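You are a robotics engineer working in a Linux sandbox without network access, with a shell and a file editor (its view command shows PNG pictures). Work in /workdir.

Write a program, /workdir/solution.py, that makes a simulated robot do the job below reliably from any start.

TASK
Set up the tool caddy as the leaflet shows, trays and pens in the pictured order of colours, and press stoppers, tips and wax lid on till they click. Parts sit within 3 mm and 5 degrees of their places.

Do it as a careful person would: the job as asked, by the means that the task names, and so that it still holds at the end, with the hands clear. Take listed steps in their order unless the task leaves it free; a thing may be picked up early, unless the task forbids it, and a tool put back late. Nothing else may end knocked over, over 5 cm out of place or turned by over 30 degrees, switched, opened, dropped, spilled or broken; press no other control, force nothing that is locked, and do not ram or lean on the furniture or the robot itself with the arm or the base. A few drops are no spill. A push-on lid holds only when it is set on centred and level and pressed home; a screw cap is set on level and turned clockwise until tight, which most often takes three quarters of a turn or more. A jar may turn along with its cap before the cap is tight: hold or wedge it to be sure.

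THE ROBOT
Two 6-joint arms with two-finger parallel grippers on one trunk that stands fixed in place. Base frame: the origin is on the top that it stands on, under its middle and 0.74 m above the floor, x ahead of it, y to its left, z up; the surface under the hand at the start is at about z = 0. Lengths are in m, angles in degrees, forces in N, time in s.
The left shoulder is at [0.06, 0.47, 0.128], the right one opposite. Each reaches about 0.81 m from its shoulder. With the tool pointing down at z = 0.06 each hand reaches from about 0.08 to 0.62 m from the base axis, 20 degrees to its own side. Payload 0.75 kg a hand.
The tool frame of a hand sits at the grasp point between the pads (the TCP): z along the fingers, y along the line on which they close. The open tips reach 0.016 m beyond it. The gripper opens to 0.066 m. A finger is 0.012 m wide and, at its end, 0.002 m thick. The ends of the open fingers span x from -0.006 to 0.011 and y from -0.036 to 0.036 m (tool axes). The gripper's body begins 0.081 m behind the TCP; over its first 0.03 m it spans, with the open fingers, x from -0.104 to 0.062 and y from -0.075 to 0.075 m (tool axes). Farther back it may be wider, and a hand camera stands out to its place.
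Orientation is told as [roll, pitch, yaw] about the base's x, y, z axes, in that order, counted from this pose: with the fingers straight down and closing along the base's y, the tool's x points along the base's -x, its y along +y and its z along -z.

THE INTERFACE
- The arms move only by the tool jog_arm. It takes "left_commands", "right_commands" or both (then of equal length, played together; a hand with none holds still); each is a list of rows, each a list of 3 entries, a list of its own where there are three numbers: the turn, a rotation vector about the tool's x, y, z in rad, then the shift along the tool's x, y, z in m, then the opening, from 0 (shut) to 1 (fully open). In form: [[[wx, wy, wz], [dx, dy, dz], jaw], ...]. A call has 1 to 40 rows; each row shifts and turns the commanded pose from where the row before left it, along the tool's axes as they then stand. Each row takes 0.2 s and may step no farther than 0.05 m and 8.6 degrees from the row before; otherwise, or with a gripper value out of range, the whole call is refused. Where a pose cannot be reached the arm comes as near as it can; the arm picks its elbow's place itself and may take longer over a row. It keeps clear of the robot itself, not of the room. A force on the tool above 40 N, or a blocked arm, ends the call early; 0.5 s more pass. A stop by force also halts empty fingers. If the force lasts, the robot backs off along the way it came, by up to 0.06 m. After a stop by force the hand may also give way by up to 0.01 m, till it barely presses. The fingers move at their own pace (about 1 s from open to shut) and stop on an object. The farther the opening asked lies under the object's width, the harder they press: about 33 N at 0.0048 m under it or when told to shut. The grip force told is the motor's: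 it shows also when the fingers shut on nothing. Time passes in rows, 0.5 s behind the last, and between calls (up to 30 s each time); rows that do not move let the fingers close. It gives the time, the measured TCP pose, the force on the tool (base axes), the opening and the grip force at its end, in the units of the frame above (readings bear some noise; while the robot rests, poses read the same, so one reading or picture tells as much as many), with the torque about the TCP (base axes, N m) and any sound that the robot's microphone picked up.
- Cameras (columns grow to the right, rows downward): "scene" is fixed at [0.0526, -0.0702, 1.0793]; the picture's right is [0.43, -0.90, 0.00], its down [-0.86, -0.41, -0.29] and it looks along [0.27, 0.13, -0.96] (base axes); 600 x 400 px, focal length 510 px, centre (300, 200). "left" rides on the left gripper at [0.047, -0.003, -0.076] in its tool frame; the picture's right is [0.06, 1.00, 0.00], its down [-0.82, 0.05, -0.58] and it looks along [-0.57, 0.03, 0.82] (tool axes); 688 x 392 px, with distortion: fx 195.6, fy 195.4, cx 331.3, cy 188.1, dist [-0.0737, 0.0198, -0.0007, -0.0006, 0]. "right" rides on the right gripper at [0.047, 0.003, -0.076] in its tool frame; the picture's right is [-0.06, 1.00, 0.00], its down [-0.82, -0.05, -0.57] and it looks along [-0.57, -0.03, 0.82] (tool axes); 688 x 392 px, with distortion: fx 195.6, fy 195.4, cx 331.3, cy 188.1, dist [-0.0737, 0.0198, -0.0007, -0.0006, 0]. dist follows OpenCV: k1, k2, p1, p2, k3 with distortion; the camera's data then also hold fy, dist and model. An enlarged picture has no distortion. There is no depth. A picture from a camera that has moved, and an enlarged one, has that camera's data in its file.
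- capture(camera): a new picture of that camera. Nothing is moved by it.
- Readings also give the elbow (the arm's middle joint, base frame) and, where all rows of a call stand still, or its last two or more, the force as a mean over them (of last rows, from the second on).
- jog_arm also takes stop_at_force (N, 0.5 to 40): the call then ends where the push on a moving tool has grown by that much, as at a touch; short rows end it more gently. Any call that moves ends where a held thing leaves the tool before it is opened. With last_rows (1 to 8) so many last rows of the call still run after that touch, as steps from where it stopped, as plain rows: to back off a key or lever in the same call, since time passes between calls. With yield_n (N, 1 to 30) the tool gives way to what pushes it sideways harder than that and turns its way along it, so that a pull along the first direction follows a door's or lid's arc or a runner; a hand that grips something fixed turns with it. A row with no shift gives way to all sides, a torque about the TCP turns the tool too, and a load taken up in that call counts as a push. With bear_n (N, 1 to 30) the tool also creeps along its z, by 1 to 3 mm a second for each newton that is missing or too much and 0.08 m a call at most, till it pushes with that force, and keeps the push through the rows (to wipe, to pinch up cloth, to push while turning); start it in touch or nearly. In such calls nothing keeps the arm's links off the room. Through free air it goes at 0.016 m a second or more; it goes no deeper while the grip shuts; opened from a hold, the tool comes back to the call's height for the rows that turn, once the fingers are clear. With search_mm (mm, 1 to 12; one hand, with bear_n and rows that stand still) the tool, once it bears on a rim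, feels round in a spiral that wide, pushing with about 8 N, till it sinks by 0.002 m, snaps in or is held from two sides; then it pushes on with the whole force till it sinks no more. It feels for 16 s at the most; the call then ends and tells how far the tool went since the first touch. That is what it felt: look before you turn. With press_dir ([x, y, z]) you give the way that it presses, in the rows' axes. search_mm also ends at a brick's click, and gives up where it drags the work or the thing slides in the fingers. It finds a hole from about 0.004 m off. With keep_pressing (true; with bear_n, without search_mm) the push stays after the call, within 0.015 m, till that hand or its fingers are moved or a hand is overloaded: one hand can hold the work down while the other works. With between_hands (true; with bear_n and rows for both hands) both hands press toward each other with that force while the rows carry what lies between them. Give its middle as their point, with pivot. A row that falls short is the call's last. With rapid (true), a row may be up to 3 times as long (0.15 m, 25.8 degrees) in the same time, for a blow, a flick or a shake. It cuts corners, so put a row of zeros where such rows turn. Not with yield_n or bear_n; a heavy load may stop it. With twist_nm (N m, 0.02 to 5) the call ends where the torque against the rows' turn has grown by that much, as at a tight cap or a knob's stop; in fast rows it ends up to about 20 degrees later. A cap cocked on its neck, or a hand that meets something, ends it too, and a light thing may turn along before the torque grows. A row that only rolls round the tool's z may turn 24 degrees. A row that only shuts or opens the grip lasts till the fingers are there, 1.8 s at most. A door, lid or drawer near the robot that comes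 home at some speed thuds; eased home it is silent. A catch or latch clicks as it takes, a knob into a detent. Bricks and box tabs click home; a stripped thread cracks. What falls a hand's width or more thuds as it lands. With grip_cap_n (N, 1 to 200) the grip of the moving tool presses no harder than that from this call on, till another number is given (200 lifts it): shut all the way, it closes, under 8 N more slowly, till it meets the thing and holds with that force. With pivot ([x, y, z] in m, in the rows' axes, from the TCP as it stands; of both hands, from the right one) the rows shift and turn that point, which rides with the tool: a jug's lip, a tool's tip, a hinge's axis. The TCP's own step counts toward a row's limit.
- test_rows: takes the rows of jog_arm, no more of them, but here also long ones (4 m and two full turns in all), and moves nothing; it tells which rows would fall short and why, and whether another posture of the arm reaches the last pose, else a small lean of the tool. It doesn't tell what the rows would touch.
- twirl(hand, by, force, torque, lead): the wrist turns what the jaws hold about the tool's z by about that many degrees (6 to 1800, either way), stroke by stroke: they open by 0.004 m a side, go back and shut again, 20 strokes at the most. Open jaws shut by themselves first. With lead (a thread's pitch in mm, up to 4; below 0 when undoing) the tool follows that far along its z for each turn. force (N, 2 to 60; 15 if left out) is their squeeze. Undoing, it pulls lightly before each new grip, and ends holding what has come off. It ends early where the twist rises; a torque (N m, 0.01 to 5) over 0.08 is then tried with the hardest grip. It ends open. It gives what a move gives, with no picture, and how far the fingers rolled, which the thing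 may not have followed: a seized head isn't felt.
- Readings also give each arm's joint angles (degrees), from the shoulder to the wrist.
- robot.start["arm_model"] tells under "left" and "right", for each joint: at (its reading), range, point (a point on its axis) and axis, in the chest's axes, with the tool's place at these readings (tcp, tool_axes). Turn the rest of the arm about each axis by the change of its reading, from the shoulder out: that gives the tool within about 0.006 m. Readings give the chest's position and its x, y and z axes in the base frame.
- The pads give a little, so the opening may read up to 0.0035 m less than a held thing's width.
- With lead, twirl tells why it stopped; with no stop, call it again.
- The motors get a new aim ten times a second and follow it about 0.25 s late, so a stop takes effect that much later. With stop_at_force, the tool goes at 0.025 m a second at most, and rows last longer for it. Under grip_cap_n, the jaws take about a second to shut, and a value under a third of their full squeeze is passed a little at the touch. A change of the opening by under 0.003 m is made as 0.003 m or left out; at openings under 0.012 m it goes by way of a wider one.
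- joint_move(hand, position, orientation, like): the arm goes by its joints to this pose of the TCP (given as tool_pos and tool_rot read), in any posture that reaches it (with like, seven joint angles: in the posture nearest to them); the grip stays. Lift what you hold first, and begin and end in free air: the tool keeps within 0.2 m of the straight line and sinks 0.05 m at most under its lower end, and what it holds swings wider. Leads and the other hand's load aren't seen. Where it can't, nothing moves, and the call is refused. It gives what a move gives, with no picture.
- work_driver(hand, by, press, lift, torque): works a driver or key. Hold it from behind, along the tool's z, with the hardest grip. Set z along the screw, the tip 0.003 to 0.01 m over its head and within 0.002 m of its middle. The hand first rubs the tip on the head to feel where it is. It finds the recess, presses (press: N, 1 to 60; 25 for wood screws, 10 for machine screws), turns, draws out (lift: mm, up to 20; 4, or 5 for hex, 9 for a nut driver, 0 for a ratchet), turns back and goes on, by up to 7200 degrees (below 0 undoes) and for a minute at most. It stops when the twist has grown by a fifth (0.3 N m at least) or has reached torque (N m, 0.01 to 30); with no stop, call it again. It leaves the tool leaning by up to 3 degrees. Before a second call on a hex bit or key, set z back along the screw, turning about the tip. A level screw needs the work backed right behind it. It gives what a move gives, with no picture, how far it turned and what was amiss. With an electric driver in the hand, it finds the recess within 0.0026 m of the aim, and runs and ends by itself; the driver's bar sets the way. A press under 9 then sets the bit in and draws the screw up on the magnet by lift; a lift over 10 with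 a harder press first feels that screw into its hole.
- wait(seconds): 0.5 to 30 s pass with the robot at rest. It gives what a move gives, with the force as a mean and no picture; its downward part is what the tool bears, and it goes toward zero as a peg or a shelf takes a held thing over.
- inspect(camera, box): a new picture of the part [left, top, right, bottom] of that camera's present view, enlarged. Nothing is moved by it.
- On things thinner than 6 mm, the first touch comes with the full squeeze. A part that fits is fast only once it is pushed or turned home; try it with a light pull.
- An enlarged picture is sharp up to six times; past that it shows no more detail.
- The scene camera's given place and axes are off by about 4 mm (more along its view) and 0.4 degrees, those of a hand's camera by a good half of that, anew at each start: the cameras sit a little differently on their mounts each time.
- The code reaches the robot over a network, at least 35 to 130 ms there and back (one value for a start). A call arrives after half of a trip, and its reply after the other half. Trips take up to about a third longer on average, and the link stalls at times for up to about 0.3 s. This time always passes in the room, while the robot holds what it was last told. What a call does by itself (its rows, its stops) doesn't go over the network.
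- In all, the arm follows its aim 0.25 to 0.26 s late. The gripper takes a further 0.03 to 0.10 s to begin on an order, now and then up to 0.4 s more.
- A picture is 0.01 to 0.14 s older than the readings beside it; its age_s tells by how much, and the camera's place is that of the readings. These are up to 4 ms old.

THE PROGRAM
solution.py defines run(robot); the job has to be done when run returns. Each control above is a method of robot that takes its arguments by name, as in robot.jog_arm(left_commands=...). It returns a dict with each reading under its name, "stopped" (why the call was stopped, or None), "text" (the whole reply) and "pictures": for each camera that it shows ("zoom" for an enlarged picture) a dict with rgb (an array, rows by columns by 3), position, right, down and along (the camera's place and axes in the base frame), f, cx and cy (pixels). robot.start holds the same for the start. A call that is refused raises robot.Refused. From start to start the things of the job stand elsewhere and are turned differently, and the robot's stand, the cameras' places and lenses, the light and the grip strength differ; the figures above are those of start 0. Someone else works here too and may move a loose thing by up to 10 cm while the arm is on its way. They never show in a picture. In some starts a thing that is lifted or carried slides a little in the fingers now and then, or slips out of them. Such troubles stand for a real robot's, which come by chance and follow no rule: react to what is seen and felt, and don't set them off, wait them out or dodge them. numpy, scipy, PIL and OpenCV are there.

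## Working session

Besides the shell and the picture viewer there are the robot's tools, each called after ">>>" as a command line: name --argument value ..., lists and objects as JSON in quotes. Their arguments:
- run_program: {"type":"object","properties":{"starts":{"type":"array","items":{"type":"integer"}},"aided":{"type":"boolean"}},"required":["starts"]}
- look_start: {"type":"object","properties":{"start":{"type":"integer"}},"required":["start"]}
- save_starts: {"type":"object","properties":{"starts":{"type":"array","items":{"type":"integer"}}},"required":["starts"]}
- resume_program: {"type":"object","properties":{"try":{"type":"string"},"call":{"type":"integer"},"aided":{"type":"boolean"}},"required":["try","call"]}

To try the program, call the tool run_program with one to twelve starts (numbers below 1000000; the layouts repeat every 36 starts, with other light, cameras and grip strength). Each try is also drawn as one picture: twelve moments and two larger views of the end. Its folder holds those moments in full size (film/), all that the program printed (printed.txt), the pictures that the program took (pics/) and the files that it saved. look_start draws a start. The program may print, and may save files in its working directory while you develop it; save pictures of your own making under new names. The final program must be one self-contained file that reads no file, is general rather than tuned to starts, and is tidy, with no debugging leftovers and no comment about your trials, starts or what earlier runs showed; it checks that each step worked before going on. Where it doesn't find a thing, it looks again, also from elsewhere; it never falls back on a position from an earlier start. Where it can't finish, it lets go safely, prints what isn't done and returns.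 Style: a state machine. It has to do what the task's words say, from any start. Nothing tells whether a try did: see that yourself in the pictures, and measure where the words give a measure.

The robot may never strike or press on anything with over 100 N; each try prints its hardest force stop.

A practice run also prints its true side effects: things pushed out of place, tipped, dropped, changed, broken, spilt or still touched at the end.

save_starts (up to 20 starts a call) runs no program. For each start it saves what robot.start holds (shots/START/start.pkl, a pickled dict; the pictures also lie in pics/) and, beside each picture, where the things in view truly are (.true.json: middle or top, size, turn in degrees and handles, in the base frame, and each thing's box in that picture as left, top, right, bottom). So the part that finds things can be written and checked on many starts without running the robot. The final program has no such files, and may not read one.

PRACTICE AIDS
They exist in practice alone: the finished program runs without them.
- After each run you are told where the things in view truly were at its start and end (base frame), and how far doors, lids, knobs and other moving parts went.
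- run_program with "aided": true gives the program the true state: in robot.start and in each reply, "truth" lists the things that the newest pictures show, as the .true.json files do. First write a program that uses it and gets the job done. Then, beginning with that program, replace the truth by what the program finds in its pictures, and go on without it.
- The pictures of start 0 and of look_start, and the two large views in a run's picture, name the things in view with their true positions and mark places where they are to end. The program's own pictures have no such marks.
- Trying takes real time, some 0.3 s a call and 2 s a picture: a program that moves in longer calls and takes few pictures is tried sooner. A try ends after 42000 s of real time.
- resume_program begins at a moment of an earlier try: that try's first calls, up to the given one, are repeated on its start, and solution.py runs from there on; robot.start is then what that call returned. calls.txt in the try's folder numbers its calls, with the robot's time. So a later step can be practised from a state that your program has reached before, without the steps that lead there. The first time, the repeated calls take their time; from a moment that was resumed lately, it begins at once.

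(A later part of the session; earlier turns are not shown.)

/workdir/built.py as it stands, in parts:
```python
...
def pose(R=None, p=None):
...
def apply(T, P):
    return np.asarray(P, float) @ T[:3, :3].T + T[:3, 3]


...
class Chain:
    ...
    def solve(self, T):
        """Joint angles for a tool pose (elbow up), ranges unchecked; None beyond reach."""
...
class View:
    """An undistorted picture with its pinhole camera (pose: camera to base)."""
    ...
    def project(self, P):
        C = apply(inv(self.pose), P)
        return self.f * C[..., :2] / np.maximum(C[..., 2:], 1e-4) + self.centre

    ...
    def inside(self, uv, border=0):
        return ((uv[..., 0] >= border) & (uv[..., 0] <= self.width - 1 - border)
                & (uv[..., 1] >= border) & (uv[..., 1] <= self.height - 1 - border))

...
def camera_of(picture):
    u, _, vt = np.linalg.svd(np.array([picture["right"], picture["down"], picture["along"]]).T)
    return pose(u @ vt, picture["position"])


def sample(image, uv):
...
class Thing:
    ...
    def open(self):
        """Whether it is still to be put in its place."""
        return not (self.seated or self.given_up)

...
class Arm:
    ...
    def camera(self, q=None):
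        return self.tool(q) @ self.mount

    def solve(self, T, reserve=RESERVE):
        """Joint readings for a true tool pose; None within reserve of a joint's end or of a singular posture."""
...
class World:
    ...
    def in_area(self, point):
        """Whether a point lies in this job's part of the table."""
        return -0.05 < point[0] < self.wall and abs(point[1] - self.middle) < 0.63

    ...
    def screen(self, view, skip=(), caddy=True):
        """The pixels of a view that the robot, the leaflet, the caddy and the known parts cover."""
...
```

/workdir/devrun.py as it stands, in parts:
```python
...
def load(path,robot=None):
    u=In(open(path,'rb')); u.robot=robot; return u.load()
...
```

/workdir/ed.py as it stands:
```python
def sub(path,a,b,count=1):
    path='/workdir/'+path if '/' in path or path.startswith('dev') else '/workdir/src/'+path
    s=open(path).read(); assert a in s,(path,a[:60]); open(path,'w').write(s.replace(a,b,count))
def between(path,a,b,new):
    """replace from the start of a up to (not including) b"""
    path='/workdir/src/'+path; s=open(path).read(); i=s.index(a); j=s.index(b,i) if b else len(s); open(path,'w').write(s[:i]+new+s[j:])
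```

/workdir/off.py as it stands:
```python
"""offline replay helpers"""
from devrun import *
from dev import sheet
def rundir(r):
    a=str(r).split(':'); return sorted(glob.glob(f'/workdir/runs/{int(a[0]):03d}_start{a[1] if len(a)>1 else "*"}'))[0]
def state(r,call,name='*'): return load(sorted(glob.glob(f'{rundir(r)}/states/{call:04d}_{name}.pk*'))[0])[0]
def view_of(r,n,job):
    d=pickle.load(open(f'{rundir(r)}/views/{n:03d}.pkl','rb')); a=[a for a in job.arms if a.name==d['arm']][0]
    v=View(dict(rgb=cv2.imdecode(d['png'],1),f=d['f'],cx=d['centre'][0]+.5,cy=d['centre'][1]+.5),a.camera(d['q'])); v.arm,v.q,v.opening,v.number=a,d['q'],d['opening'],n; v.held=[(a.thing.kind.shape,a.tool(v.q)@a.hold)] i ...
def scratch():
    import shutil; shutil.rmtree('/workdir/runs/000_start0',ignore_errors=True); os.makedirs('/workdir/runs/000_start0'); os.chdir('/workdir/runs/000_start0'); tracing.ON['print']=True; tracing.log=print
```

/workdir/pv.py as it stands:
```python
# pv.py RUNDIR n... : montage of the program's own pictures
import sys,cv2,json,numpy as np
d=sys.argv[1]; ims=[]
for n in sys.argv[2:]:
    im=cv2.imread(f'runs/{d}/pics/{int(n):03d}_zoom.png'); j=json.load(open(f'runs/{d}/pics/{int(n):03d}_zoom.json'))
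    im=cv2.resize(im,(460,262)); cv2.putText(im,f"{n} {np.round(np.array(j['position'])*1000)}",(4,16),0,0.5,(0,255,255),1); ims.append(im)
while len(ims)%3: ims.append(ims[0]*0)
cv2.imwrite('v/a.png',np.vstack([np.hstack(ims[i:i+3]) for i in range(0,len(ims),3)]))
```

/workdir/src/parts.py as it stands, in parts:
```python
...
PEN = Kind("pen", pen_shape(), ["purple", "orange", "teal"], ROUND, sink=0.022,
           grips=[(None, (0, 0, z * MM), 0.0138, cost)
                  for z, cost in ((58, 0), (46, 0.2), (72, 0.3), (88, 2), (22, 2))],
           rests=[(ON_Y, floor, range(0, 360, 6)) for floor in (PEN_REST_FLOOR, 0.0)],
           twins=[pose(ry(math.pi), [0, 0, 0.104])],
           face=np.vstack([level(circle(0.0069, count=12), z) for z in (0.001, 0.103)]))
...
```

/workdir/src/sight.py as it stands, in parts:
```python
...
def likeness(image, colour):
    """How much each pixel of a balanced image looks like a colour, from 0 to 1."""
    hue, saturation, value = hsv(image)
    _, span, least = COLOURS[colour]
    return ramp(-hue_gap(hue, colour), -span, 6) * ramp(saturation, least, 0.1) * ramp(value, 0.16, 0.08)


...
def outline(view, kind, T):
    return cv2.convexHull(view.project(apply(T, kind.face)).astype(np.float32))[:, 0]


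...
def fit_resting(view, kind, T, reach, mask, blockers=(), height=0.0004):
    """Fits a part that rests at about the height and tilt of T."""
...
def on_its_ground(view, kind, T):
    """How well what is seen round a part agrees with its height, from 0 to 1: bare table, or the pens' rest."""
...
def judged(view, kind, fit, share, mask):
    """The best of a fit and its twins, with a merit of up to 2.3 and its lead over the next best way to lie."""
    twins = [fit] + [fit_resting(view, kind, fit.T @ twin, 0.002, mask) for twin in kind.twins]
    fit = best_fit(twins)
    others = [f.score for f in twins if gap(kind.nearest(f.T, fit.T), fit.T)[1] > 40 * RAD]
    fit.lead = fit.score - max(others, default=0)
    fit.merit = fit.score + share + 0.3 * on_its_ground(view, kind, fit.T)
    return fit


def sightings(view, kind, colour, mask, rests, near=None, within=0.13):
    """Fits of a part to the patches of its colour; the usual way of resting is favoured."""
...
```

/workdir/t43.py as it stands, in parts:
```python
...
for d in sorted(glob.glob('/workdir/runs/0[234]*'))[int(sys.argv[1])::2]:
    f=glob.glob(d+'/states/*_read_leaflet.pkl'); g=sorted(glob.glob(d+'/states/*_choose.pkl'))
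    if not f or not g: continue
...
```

View /workdir/v/a.png

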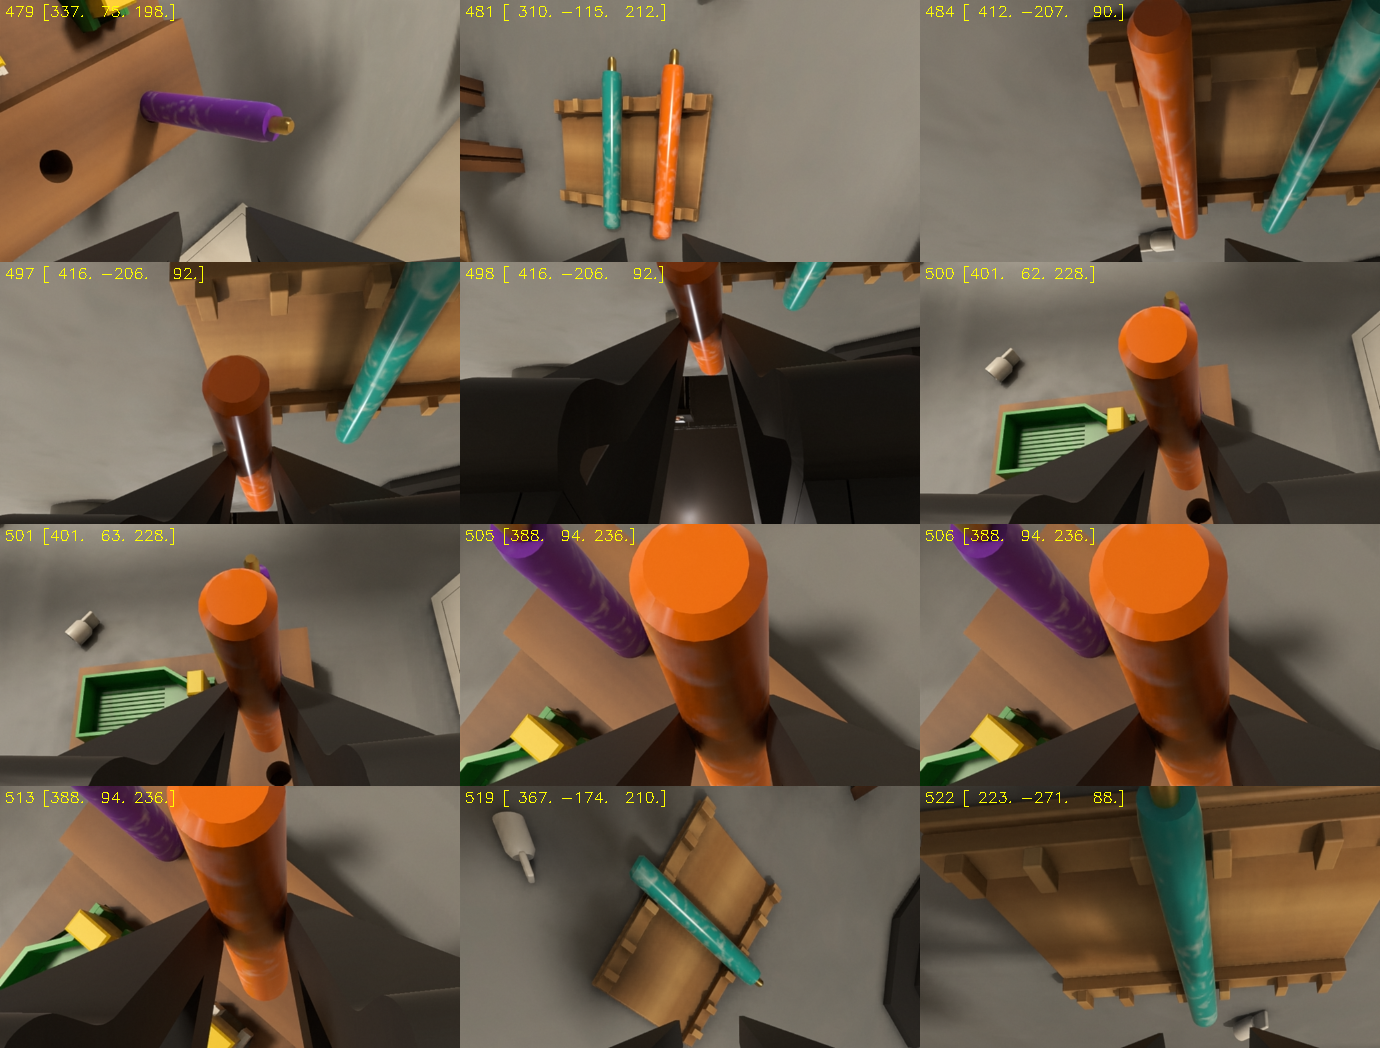

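```bash
cd /workdir && cat >> off.py <<'E'
def pic_view(d,n,job,armname,opening=0.02):
    j=json.load(open(f'/workdir/runs/{d}/pics/{n:03d}_zoom.json')); j['rgb']=cv2.imread(f'/workdir/runs/{d}/pics/{n:03d}_zoom.png')[...,::-1]
    a=[a for a in job.arms if a.name==armname][0]; q=a.chain.solve(camera_of(j)@inv(a.drawn_mount))
    v=View(j,a.camera(q)); v.arm,v.q,v.opening,v.number,v.held=a,q,opening,n,[]; return v
E
cat runs/039_start1415/pics/481_zoom.json | tr -d ' \n' | cut -c1-500; echo; grep -n "locate orange" -A12 runs/040_start1415/trace.txt | cut -c1-160; cat > t44.py <<'E'
from off import *
import sight
job=load(sorted(glob.glob(rundir('40:1415')+'/states/*_locate.pkl'))[-5])[0]; th=job.thing; print(th.name,th.middle,th.T[:3,2])
v=pic_view('039_start1415',481,job,'right',0.021); mask=job.world.screen(v,[th])
new=sight.colour_masks
for cm in (lambda im,c,w:[likeness(im,c)>0.5],new):
    sight.colour_masks=cm
    for f in sightings(v,PEN,'orange',mask,PEN.rests,th.middle,0.02)+[judged(v,PEN,fit_resting(v,PEN,T,0.003,mask),0.7,mask) for T in (th.T,th.T@PEN.twins[0])]:
        print(round(f.merit,2),round(f.score,2),round(f.lead,2),apply(f.T,PEN.middle)*1000,f.T[:3,2])
E
python t44.py
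```

```text
{"position":[0.3096,-0.1154,0.2121],"right":[-0.183,0.8525,-0.4896],"down":[0.8965,0.3491,0.2727],"along":[0.4035,-0.389,-0.8282],"f":427.8,"cx":301.2,"cy":441.3,"age_s":0.044}

458:[425 t=693 cpu=55] locate orange pen
459-    . examine orange pen 132 1.41/0.04
460-    . examine orange pen 133 1.98/0.12
461-    . fit 133_examine-orange-pen 0.98 [0.1 -2.6 -0.2][-0.0 0.2 0.3]
462-    . examine orange pen 134 1.97/0.18
463-    . fit 134_examine-orange-pen 0.97 [0.5 -0.8 0.6][-0.1 -0.0 -0.1]
464-[431 t=704 cpu=55] plan 
465-    . plan right True 13.80 [-0.7 -0.0 -0.7] [0.7 0.0 -0.7]
466-[431 t=704 cpu=56] pick 
467-    . fit 135_lying-orange-pen 0.93 [-2.0 0.7 0.2][-0.1 1.1 -0.0]
468-    . settle [-0.7 -0.2 -1.8]
469-    . settle [-1.1 -0.3 -1.7]
470-    . settle [0.2 -0.6 0.5]
tip of the purple pen [ 0.3587 -0.1326  0.0069] [ 0.9955 -0.0947 -0.    ]
1.04 0.04 0.0 [ 401.7752 -140.8       6.9223] [ 0.9876 -0.1567  0.0002]
1.04 0.04 0.0 [ 400.266  -140.802     6.9093] [ 0.9897 -0.1429  0.0008]
1.04 0.04 0.0 [ 401.7752 -140.8       6.9223] [ 0.9876 -0.1567  0.0002]
1.04 0.04 0.0 [ 400.266  -140.802     6.9093] [ 0.9897 -0.1429  0.0008]
```

```bash
cd /workdir && sed -i "s|job=load(sorted(glob.glob(rundir('40:1415')+'/states/\*_locate.pkl'))\[-5\])\[0\]|job=state('40:1415',425,'locate')|" t44.py && python t44.py; cat a.txt b.txt; cat fv.py | head -20
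```

```text
orange pen [ 0.3082 -0.2102  0.0192] [-0.9959 -0.0902 -0.003 ]
1.98 0.98 0.13 [ 308.5386 -213.0734   19.3703] [-0.9956 -0.0941  0.0047]
1.98 0.98 0.13 [ 308.58   -213.0918   19.3278] [-0.9954 -0.0956  0.0023]
2.13 0.98 0.12 [ 308.5308 -213.1172   19.2952] [-0.9958 -0.0911  0.0097]
1.98 0.98 0.13 [ 308.5386 -213.0734   19.3703] [-0.9956 -0.0941  0.0047]
1.98 0.98 0.13 [ 308.58   -213.0918   19.3278] [-0.9954 -0.0956  0.0023]
/030_start29 | white tray 1.67 [-31. -89.] d509 | red lid 1.61 [ 196. -155.] d224 | white tip 1.81 [-44. -43.] d419
s/030_start4 | white tray 1.62 [316. 275.] d30 | red lid 1.64 [ 448. -183.] d102 | white tip 1.87 [  88. -370.] d149
s/030_start6 | white tray 1.59 [-18. -90.] d545 | white tip 1.71 [ 35. 665.] d800
/031_start11 | white tray 1.56 [566. 413.] d36
/031_start14 | blue tray 1.74 [193. 202.] d33 | white tip 1.84 [ -32. -406.] d204
/031_start16 | green tray 1.63 [530. 293.] d35 | white tray 1.72 [338. 186.] d36 | blue tray 1.72 [99. 66.] d33 | white tip 1.84 [-50. 418.] d632
/031_start18 | white tray 1.56 [-21. -91.] d700 | red lid 1.57 [ 195. -201.] d134 | white tip 1.84 [  86. -371.] d377
/031_start20 | white tip 1.76 [ 403. -166.] d170
s/031_start9 | white tray 1.62 [-19. -93.] d527 | white tip 1.59 [-48. -38.] d380
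/032_start21 | white tip 1.78 [ 157. -423.] d186
/032_start23 | white tray 1.66 [504. 300.] d32 | wax wax pot 1.57 [189. 519.] d495 | orange pen 2.16 [ 355. -150.] d23 | white tip 1.76 [519. 289.] d453
/032_start25 | white tray 1.60 [391. 254.] d24 | red lid 1.82 [284. 636.] d774 | white tip 1.76 [ 308. -505.] d221
/032_start27 | white tray 1.59 [-21. -88.] d580 | red lid 1.76 [ 464. -151.] d321 | white tip 1.98 [  84. -372.] d182
/032_start30 | white tip 1.80 [ -31. -406.] d214
/032_start32 | white tray 1.56 [458.  78.] d39 | red lid 1.58 [ 382. -173.] d279 | white tip 1.76 [ -32. -406.] d386
s/033_start1 | white tray 1.67 [153. 342.] d30 | blue tray 1.61 [173. -10.] d28 | white tip 1.89 [ -33. -405.] d385
/033_start26 | white tray 1.60 [335. 156.] d34 | red lid 1.59 [ 175. -111.] d146 | white tip 1.59 [-47. -41.] d477
/033_start34 | red lid 1.58 [ 142. -177.] d283 | white tip 1.59 [-50. -49.] d257
/033_start39 | white tray 1.75 [344. 443.] d27 | white tip 1.69 [358. -79.] d89
/033_start41 | white tip 1.75 [172. 438.] d210
s/033_start7 | white tray 1.61 [-20. -87.] d745 | white tip 1.85 [  44. -371.] d252
037_start129 | red lid 1.64 [ 379. -167.] d96 | white tip 1.80 [  94. -366.] d145
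038_start220 | white tray 1.70 [-20. -90.] d478 | red lid 1.61 [ 447. -183.] d102 | white tip 1.85 [  93. -372.] d145
038_start234 | white tray 1.58 [-19. -90.] d699 | pink tray 1.57 [302. 319.] d35 | red lid 1.62 [ 197. -205.] d131 | white tip 1.92 [  91. -371.] d374
038_start249 | white tray 1.60 [ -26. -116.] d518 | white tip 1.73 [-14. -85.] d402
40_start1341 | white tray 1.57 [-19. -87.] d524 | red lid 1.69 [ 197. -218.] d315 | white tip 1.68 [-41. -42.] d372
/030_start13 | white tray 1.62 [-18. -93.] d521 | white tip 1.79 [  91. -359.] d273
s/030_start3 | white tip 1.66 [357. -88.] d80
s/030_start5 | white tip 1.65 [ 37. -48.] d335
/031_start10 | red lid 1.76 [ 200. -169.] d170 | white tip 1.61 [-50. -40.] d247
/031_start12 | green tray 1.66 [375. 250.] d30 | white tray 1.74 [167. 214.] d23 | red lid 1.85 [283. 636.] d753 | white tip 1.57 [ 319. -164.] d23
/031_start15 | white tray 1.67 [340. 276.] d31 | red lid 1.66 [184. 120.] d122 | white tip 1.76 [461. 410.] d546
/031_start17 | white tray 1.70 [392. 216.] d33 | red lid 1.56 [ 432. -196.] d70 | white tip 1.61 [382. 226.] d244
/031_start19 | white tray 1.63 [328. 291.] d33 | red lid 1.61 [ 319. -211.] d271 | white tip 1.76 [162. 485.] d688
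s/031_start8 | white tray 1.66 [373. 314.] d38 | white tip 1.75 [161. 433.] d488
/032_start18 | red lid 1.58 [ 200. -206.] d130 | white tip 1.97 [  85. -371.] d378
/032_start22 | white tip 1.73 [-34. 416.] d725
/032_start24 | white tray 1.56 [ -26. -104.] d191 | white tip 1.84 [-48. 412.] d530
/032_start26 | white tray 1.67 [344. 190.] d34 | red lid 1.57 [ 175. -111.] d146 | white tip 1.66 [-50. 419.] d674
/032_start28 | red lid 1.65 [ 413. -113.] d194 | white tip 1.83 [369. 415.] d600
/032_start31 | white tray 1.57 [-21. -86.] d588 | blue tray 1.70 [301. 482.] d35 | white tip 1.85 [  32. -365.] d185
s/033_start0 | white tray 1.59 [-23. -95.] d256 | red lid 1.72 [ 194. -163.] d251 | white tip 1.65 [-39. -49.] d423
s/033_start2 | red lid 1.72 [ 190. -167.] d257 | white tip 1.63 [-47. -32.] d513
/033_start33 | white tray 1.66 [ -24. -112.] d515 | white tip 1.86 [ 365. -173.] d66
/033_start35 | white tray 1.56 [-30. 370.] d600 | pink tray 1.69 [441. 372.] d33 | red lid 1.64 [ 342. -212.] d106 | teal pen 1.65 [ 319. -352.] d21 | white tip 1.77 [-44. 416.] d512
/033_start40 | white tray 1.60 [311. 278.] d25 | red lid 1.61 [ 447. -183.] d102 | white tip 1.96 [  93. -372.] d145
/033_start42 | white tray 1.60 [-18. -88.] d545 | white tip 2.02 [  38. -371.] d229
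037_start108 | white tray 1.61 [ -21. -101.] d259 | wax wax pot 1.61 [404. 381.] d582 | red lid 1.69 [ 197. -162.] d247 | white tip 1.62 [-46. -44.] d431
037_start122 | white tip 1.69 [ -29. -405.] d201
038_start217 | white tray 1.71 [158. 337.] d23 | blue tray 1.78 [178.  -8.] d32 | wax wax pot 1.58 [370. 230.] d413 | white tip 1.92 [ -33. -404.] d384
038_start229 | white tray 1.60 [-18. -90.] d521 | red lid 1.56 [ 213. -184.] d172 | white tip 1.85 [  91. -360.] d273
# fv.py RUN numbers...: sheet of fit overlays
from dev import *
a=sys.argv[1].split(':'); run=sorted(glob.glob(f'/workdir/runs/{int(a[0]):03d}_start{a[1] if len(a)>1 else "*"}'))[0]
files=[f for n in sys.argv[2:] for f in sorted(glob.glob(f'{run}/fits/{int(n.split("_")[0]):03d}_{n.split("_")[1] if "_" in n else ""}*'))]
ims=[cv2.convertScaleAbs(cv2.imread(f)[...,::-1],alpha=1.25) for f in files]
sheet(ims,'v/a.png',2 if len(ims)<5 else 3,620 if len(ims)<5 else 470); print(ims[0].shape)
```

```bash
cd /workdir && cat > t45.py <<'E'
from off import *
ims=[]
for r,p in (('33:42',(38,-371)),('32:27',(84,-372)),('33:40',(93,-372)),('38:217',(-33,-404)),('32:24',(-48,412)),('33:33',(365,-173)),('32:28',(369,415)),('32:21',(157,-423)),('32:25',(308,-505)),('31:20',(403,-166)),('32:23',(519,289)),('33:41',(172,438))):
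    job=load(glob.glob(rundir(r)+'/states/*_read_leaflet.pkl')[0])[0]; P=np.r_[p,7]/1000; w=job.world
    for v in job.views:
        u=v.project(P)
        if v.inside(u,5):
            m=w.screen(v); fits=sightings(v,TIP,'white',m,TIP.rests[:1],P,0.02)
            if fits:
                im=v.rgb.copy(); im[cv2.Canny(m*255,50,100)>0]=(255,0,0); cv2.polylines(im,[outline(v,TIP,fits[0].T).astype(np.int32)],True,(0,255,0))
                im=cv2.resize(cv2.getRectSubPix(im,(160,160),tuple(map(float,u))),(230,230)); cv2.putText(im,f'{r} {fits[0].merit:.2f} {job.arms[1].chain.shoulder[:2].round(2)}',(2,12),0,0.38,(255,255,0)); ims.append(im); break
while len(ims)%6: ims.append(ims[0]*0)
A=np.vstack([np.hstack(ims[i:i+6]) for i in range(0,len(ims),6)])
cv2.imwrite('v/b.png',A[...,::-1])
E
python t45.py; ls runs/039_start1415/pics | grep png | tail -22 | tr '\n' ' '
```

```text
618_zoom.png 620_zoom.png 622_zoom.png 624_zoom.png 626_zoom.png 628_zoom.png 630_zoom.png 632_zoom.png 634_zoom.png 637_zoom.png 639_zoom.png 641_zoom.png 644_zoom.png 646_zoom.png 648_zoom.png 650_zoom.png 653_zoom.png 655_zoom.png 657_zoom.png 659_zoom.png 661_zoom.png 663_zoom.png 
```

View /workdir/v/b.png

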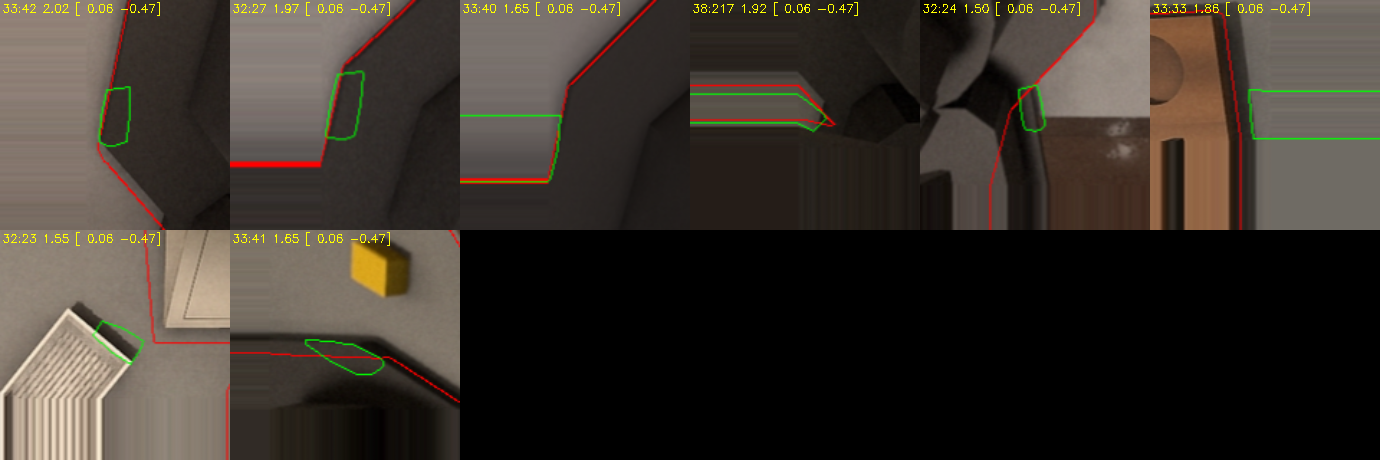

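```bash
cd /workdir && cat > e1.py <<'E'
from ed import *
sub('sight.py','''    fit.merit = fit.score + share + 0.3 * on_its_ground(view, kind, fit.T)
''','''    uv = view.project(apply(fit.T, kind.skin))
    shown = (view.inside(uv) & (sample(mask, uv) == 0)).mean()
    fit.merit = fit.score + share + 0.3 * on_its_ground(view, kind, fit.T) - max(0.0, 0.8 - shown)
''')
sub('parts.py','twins=[pose(ry(math.pi), [0, 0, 0.104])],','twins=[pose(ry(math.pi), [0, 0, z]) for z in (0.104, 0.112)],')
E
python e1.py; cat > t43.py <<'E'
from off import *
R=[]
for d in sorted(glob.glob('/workdir/runs/0[234]*'))[int(sys.argv[1])::2]:
    f=glob.glob(d+'/states/*_read_leaflet.pkl'); g=sorted(glob.glob(d+'/states/*_choose.pkl'))
    if not f or not g: continue
    job=load(f[0])[0]; j2=load(g[0])[0]; w=job.world; w.wall=getattr(w,'wall',0.7)
    if d.endswith(('1082','1341')):
        [t for t in j2.world.things if t.kind is PEN and t.colour=='orange'][0].T=[t for t in load(g[-1])[0].world.things if t.kind is PEN and t.colour=='orange'][0].T
    w.things=[t for t in j2.world.things if t.T is not None]
    for kind,colour in dict.fromkeys((t.kind,t.colour) for t in w.things):
        own=[t for t in w.things if (t.kind,t.colour)==(kind,colour)]
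        skip=own if colour=='white' else w.things
        fits=[x for v in job.views for x in sightings(v,kind,colour,w.screen(v,skip),kind.rests[:1])]
        for x in fits: x.m=apply(x.T,kind.middle)
        false=[x for x in fits if w.in_area(x.m) and all(np.linalg.norm(x.m-t.middle)>0.045 for t in own)]
        best=[max([x for x in fits if np.linalg.norm(x.m-t.middle)<0.02],key=lambda x:x.merit,default=None) for t in own]
        R.append((d[-12:],colour+' '+kind.name,[b.merit if b else 0 for b in best],max([(x.merit,(x.m[:2]*1000).round().tolist()) for x in false],default=(0,0)),[b.T[:3,2]@t.T[:3,2] if b else 1 for b,t in zip(best,own)]))
pickle.dump(R,open(f'stat{sys.argv[1]}.pkl','wb'))
E
cat > t46.py <<'E'
import pickle
R=pickle.load(open('stat0.pkl','rb'))+pickle.load(open('stat1.pkl','rb'))
for k in dict.fromkeys(r[1] for r in R):
    X=[r for r in R if r[1]==k]
    print(k,'true',[(round(float(m),2),d[-6:]) for m,d in sorted((m,r[0]) for r in X for m in r[2])[:3]],'false',[(round(float(r[3][0]),2),r[3][1]) for r in sorted(X,key=lambda r:-r[3][0])[:3]],'flips',[r[0] for r in X if min(r[4])<0])
E
(python t43.py 0 & python t43.py 1; wait); python t46.py
```

```text
Still running in the background as job /tmp/bash_jobs.1000/285877509f8f (pid 11297).
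```

```bash
cd /workdir && python pv.py 039_start1415 613 616 618 620 622 624 626 628 630 632 634 637
```

```text
(no output)
```

View /workdir/v/a.png

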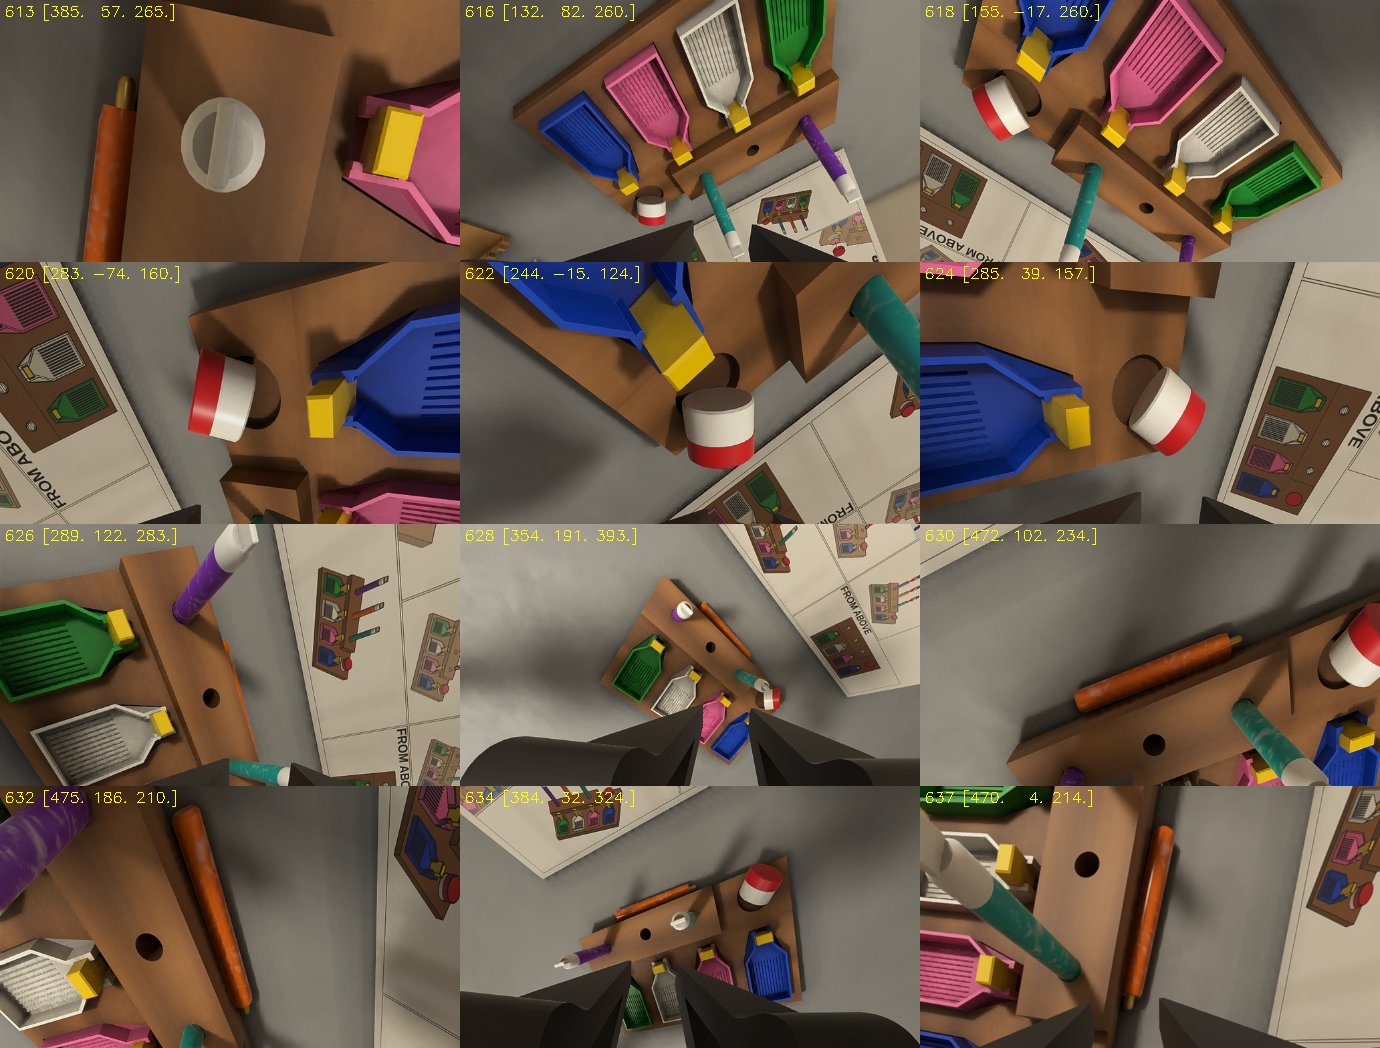

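```bash
cd /workdir && sleep 200; cat /tmp/bash_jobs.1000/285877509f8f/stdout /tmp/bash_jobs.1000/285877509f8f/stderr; ls /tmp/bash_jobs.1000/285877509f8f
```

```text
green tray true [(2.05, 'tart41'), (2.07, 'start2'), (2.11, 'tart23')] false [(0.0, 0), (0.0, 0), (0.0, 0)] flips []
white tray true [(2.01, 'start7'), (2.08, 'start2'), (2.09, 'tart22')] false [(1.7, [-20.0, -90.0]), (1.67, [-31.0, -89.0]), (1.66, [-20.0, -91.0])] flips []
pink tray true [(2.02, 'start0'), (2.04, 'tart22'), (2.07, 'tart24')] false [(0.0, 0), (0.0, 0), (0.0, 0)] flips []
blue tray true [(2.07, 'tart31'), (2.08, 'tart10'), (2.08, 'start2')] false [(0.0, 0), (0.0, 0), (0.0, 0)] flips []
yellow stopper true [(1.97, 'tart41'), (1.98, 'tart19'), (1.98, 'tart41')] false [(1.47, [114.0, 612.0]), (1.47, [113.0, 612.0]), (1.45, [109.0, 606.0])] flips ['/031_start14']
wax wax pot true [(2.05, 'start9'), (2.07, 'tart17'), (2.07, 'start2')] false [(1.58, [370.0, 230.0]), (1.53, [404.0, 381.0]), (1.51, [157.0, -55.0])] flips []
red lid true [(2.01, 'tart18'), (2.02, 'tart18'), (2.02, 'tart31')] false [(1.85, [283.0, 636.0]), (1.82, [284.0, 636.0]), (1.72, [190.0, -167.0])] flips []
purple pen true [(1.77, 'tart34'), (1.78, 'tart15'), (1.8, 'tart22')] false [(0.0, 0), (0.0, 0), (0.0, 0)] flips ['/032_start27', '/033_start35']
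orange pen true [(1.7, 'tart23'), (1.71, 'tart35'), (1.86, 'tart31')] false [(0.0, 0), (0.0, 0), (0.0, 0)] flips ['/032_start23', 's/033_start7', '/031_start17']
teal pen true [(1.65, 'tart31'), (1.65, 'tart35'), (1.85, 'tart34')] false [(0.0, 0), (0.0, 0), (0.0, 0)] flips []
white tip true [(1.94, 'tart26'), (1.99, 'tart26'), (2.0, 'tart17')] false [(1.86, [365.0, -173.0]), (1.84, [-50.0, 418.0]), (1.81, [-44.0, -43.0])] flips []
pid
rc
stderr
stdout
waiter
```

```bash
cd /workdir && cat > t47.py <<'E'
from off import *
ims=[]
for r,c in (('33:34','purple'),('31:15','purple'),('32:31','teal'),('33:35','teal'),('33:35','orange'),('32:27','purple'),('33:35','purple'),('33:7','orange'),('31:17','orange'),('32:23','orange')):
    job=load(glob.glob(rundir(r)+'/states/*_read_leaflet.pkl')[0])[0]; w=job.world
    for f in sorted(glob.glob(rundir(r)+'/states/*_plan.pkl')):
        j=load(f)[0]
        if j.thing.kind is PEN and j.thing.colour==c: T=j.thing.T; break
    T0=[t for t in load(sorted(glob.glob(rundir(r)+'/states/*_choose.pkl'))[0])[0].world.things if t.kind is PEN and t.colour==c][0].T
    print(r,c,'old sweep dir',round(T0[:3,2]@T[:3,2]),end=': ')
    for v in job.views:
        m=w.screen(v)
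        for f in sightings(v,PEN,c,m,PEN.rests[:1]):
            uv=v.project(apply(f.T,PEN.skin)); sh=(v.inside(uv)&(sample(m,uv)==0)).mean()
            print(f'v{v.number} m{f.merit:.2f} s{f.score:.2f} l{f.lead:.2f} sh{sh:.2f} dir{f.T[:3,2]@T[:3,2]:.0f} d{np.linalg.norm(apply(f.T,PEN.middle)-apply(T,PEN.middle))*1000:.0f}',end=' | ')
    print()
E
python t47.py
```

```text
33:34 purple old sweep dir -1: v17 m1.77 s0.99 l0.00 sh0.51 dir-1 d9 | v18 m1.68 s1.00 l0.00 sh0.40 dir-1 d9 | v20 m1.65 s1.00 l0.09 sh0.43 dir1 d2 | 
31:15 purple old sweep dir -1: v17 m1.78 s0.99 l0.00 sh0.51 dir-1 d9 | v18 m1.76 s0.99 l0.00 sh0.51 dir-1 d9 | v20 m1.63 s0.99 l0.09 sh0.41 dir1 d1 | 
32:31 teal old sweep dir 1: v17 m1.63 s0.97 l0.02 sh0.46 dir-1 d9 | v18 m1.56 s0.99 l0.01 sh0.34 dir-1 d8 | v20 m1.65 s0.99 l0.08 sh0.43 dir1 d2 | v21 m1.45 s1.00 l0.08 sh0.33 dir1 d2 | 
33:35 teal old sweep dir -1: v9 m1.18 s0.85 l0.01 sh0.32 dir1 d20 | v17 m1.64 s0.99 l0.02 sh0.46 dir-1 d7 | v18 m1.65 s0.99 l0.01 sh0.45 dir-1 d7 | v20 m1.55 s0.97 l0.13 sh0.37 dir1 d2 | v21 m1.56 s0.97 l0.16 sh0.37 dir1 d2 | 
33:35 orange old sweep dir 1: v6 m1.48 s0.92 l0.06 sh0.55 dir1 d2 | v9 m1.42 s0.78 l0.03 sh0.59 dir-1 d8 | v17 m1.61 s0.99 l0.01 sh0.44 dir-1 d7 | v20 m1.71 s0.92 l0.14 sh0.47 dir1 d3 | 
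32:27 purple old sweep dir -1: v17 m2.12 s0.99 l0.00 sh0.94 dir1 d1 | v18 m1.99 s0.99 l0.00 sh0.66 dir-1 d8 | v20 m1.11 s0.82 l0.16 sh0.32 dir1 d6 | 
33:35 purple old sweep dir -1: v17 m1.88 s0.99 l0.00 sh0.70 dir1 d1 | v18 m1.66 s0.99 l0.04 sh0.46 dir-1 d8 | v20 m1.56 s0.98 l0.08 sh0.41 dir1 d1 | v21 m1.56 s0.98 l0.07 sh0.41 dir1 d1 | 
33:7 orange old sweep dir -1: v6 m2.01 s0.86 l0.10 sh1.00 dir1 d1 | v16 m1.80 s0.99 l0.00 sh0.52 dir-1 d9 | v17 m2.05 s0.99 l0.00 sh0.77 dir1 d1 | v20 m1.58 s0.99 l0.11 sh0.37 dir1 d1 | 
31:17 orange old sweep dir -1: v17 m2.09 s0.96 l0.02 sh0.82 dir1 d1 | v20 m1.66 s0.99 l0.09 sh0.41 dir1 d1 | 
32:23 orange old sweep dir 1: v9 m1.90 s0.97 l0.08 sh0.54 dir1 d2 | v16 m1.70 s0.98 l0.00 sh0.39 dir-1 d11 | v17 m1.75 s0.94 l0.04 sh0.49 dir-1 d10 | v19 m1.70 s0.98 l0.12 sh0.44 dir1 d0 | v20 m1.79 s0.99 l0.08 sh0.48 dir1 d0 | 
```

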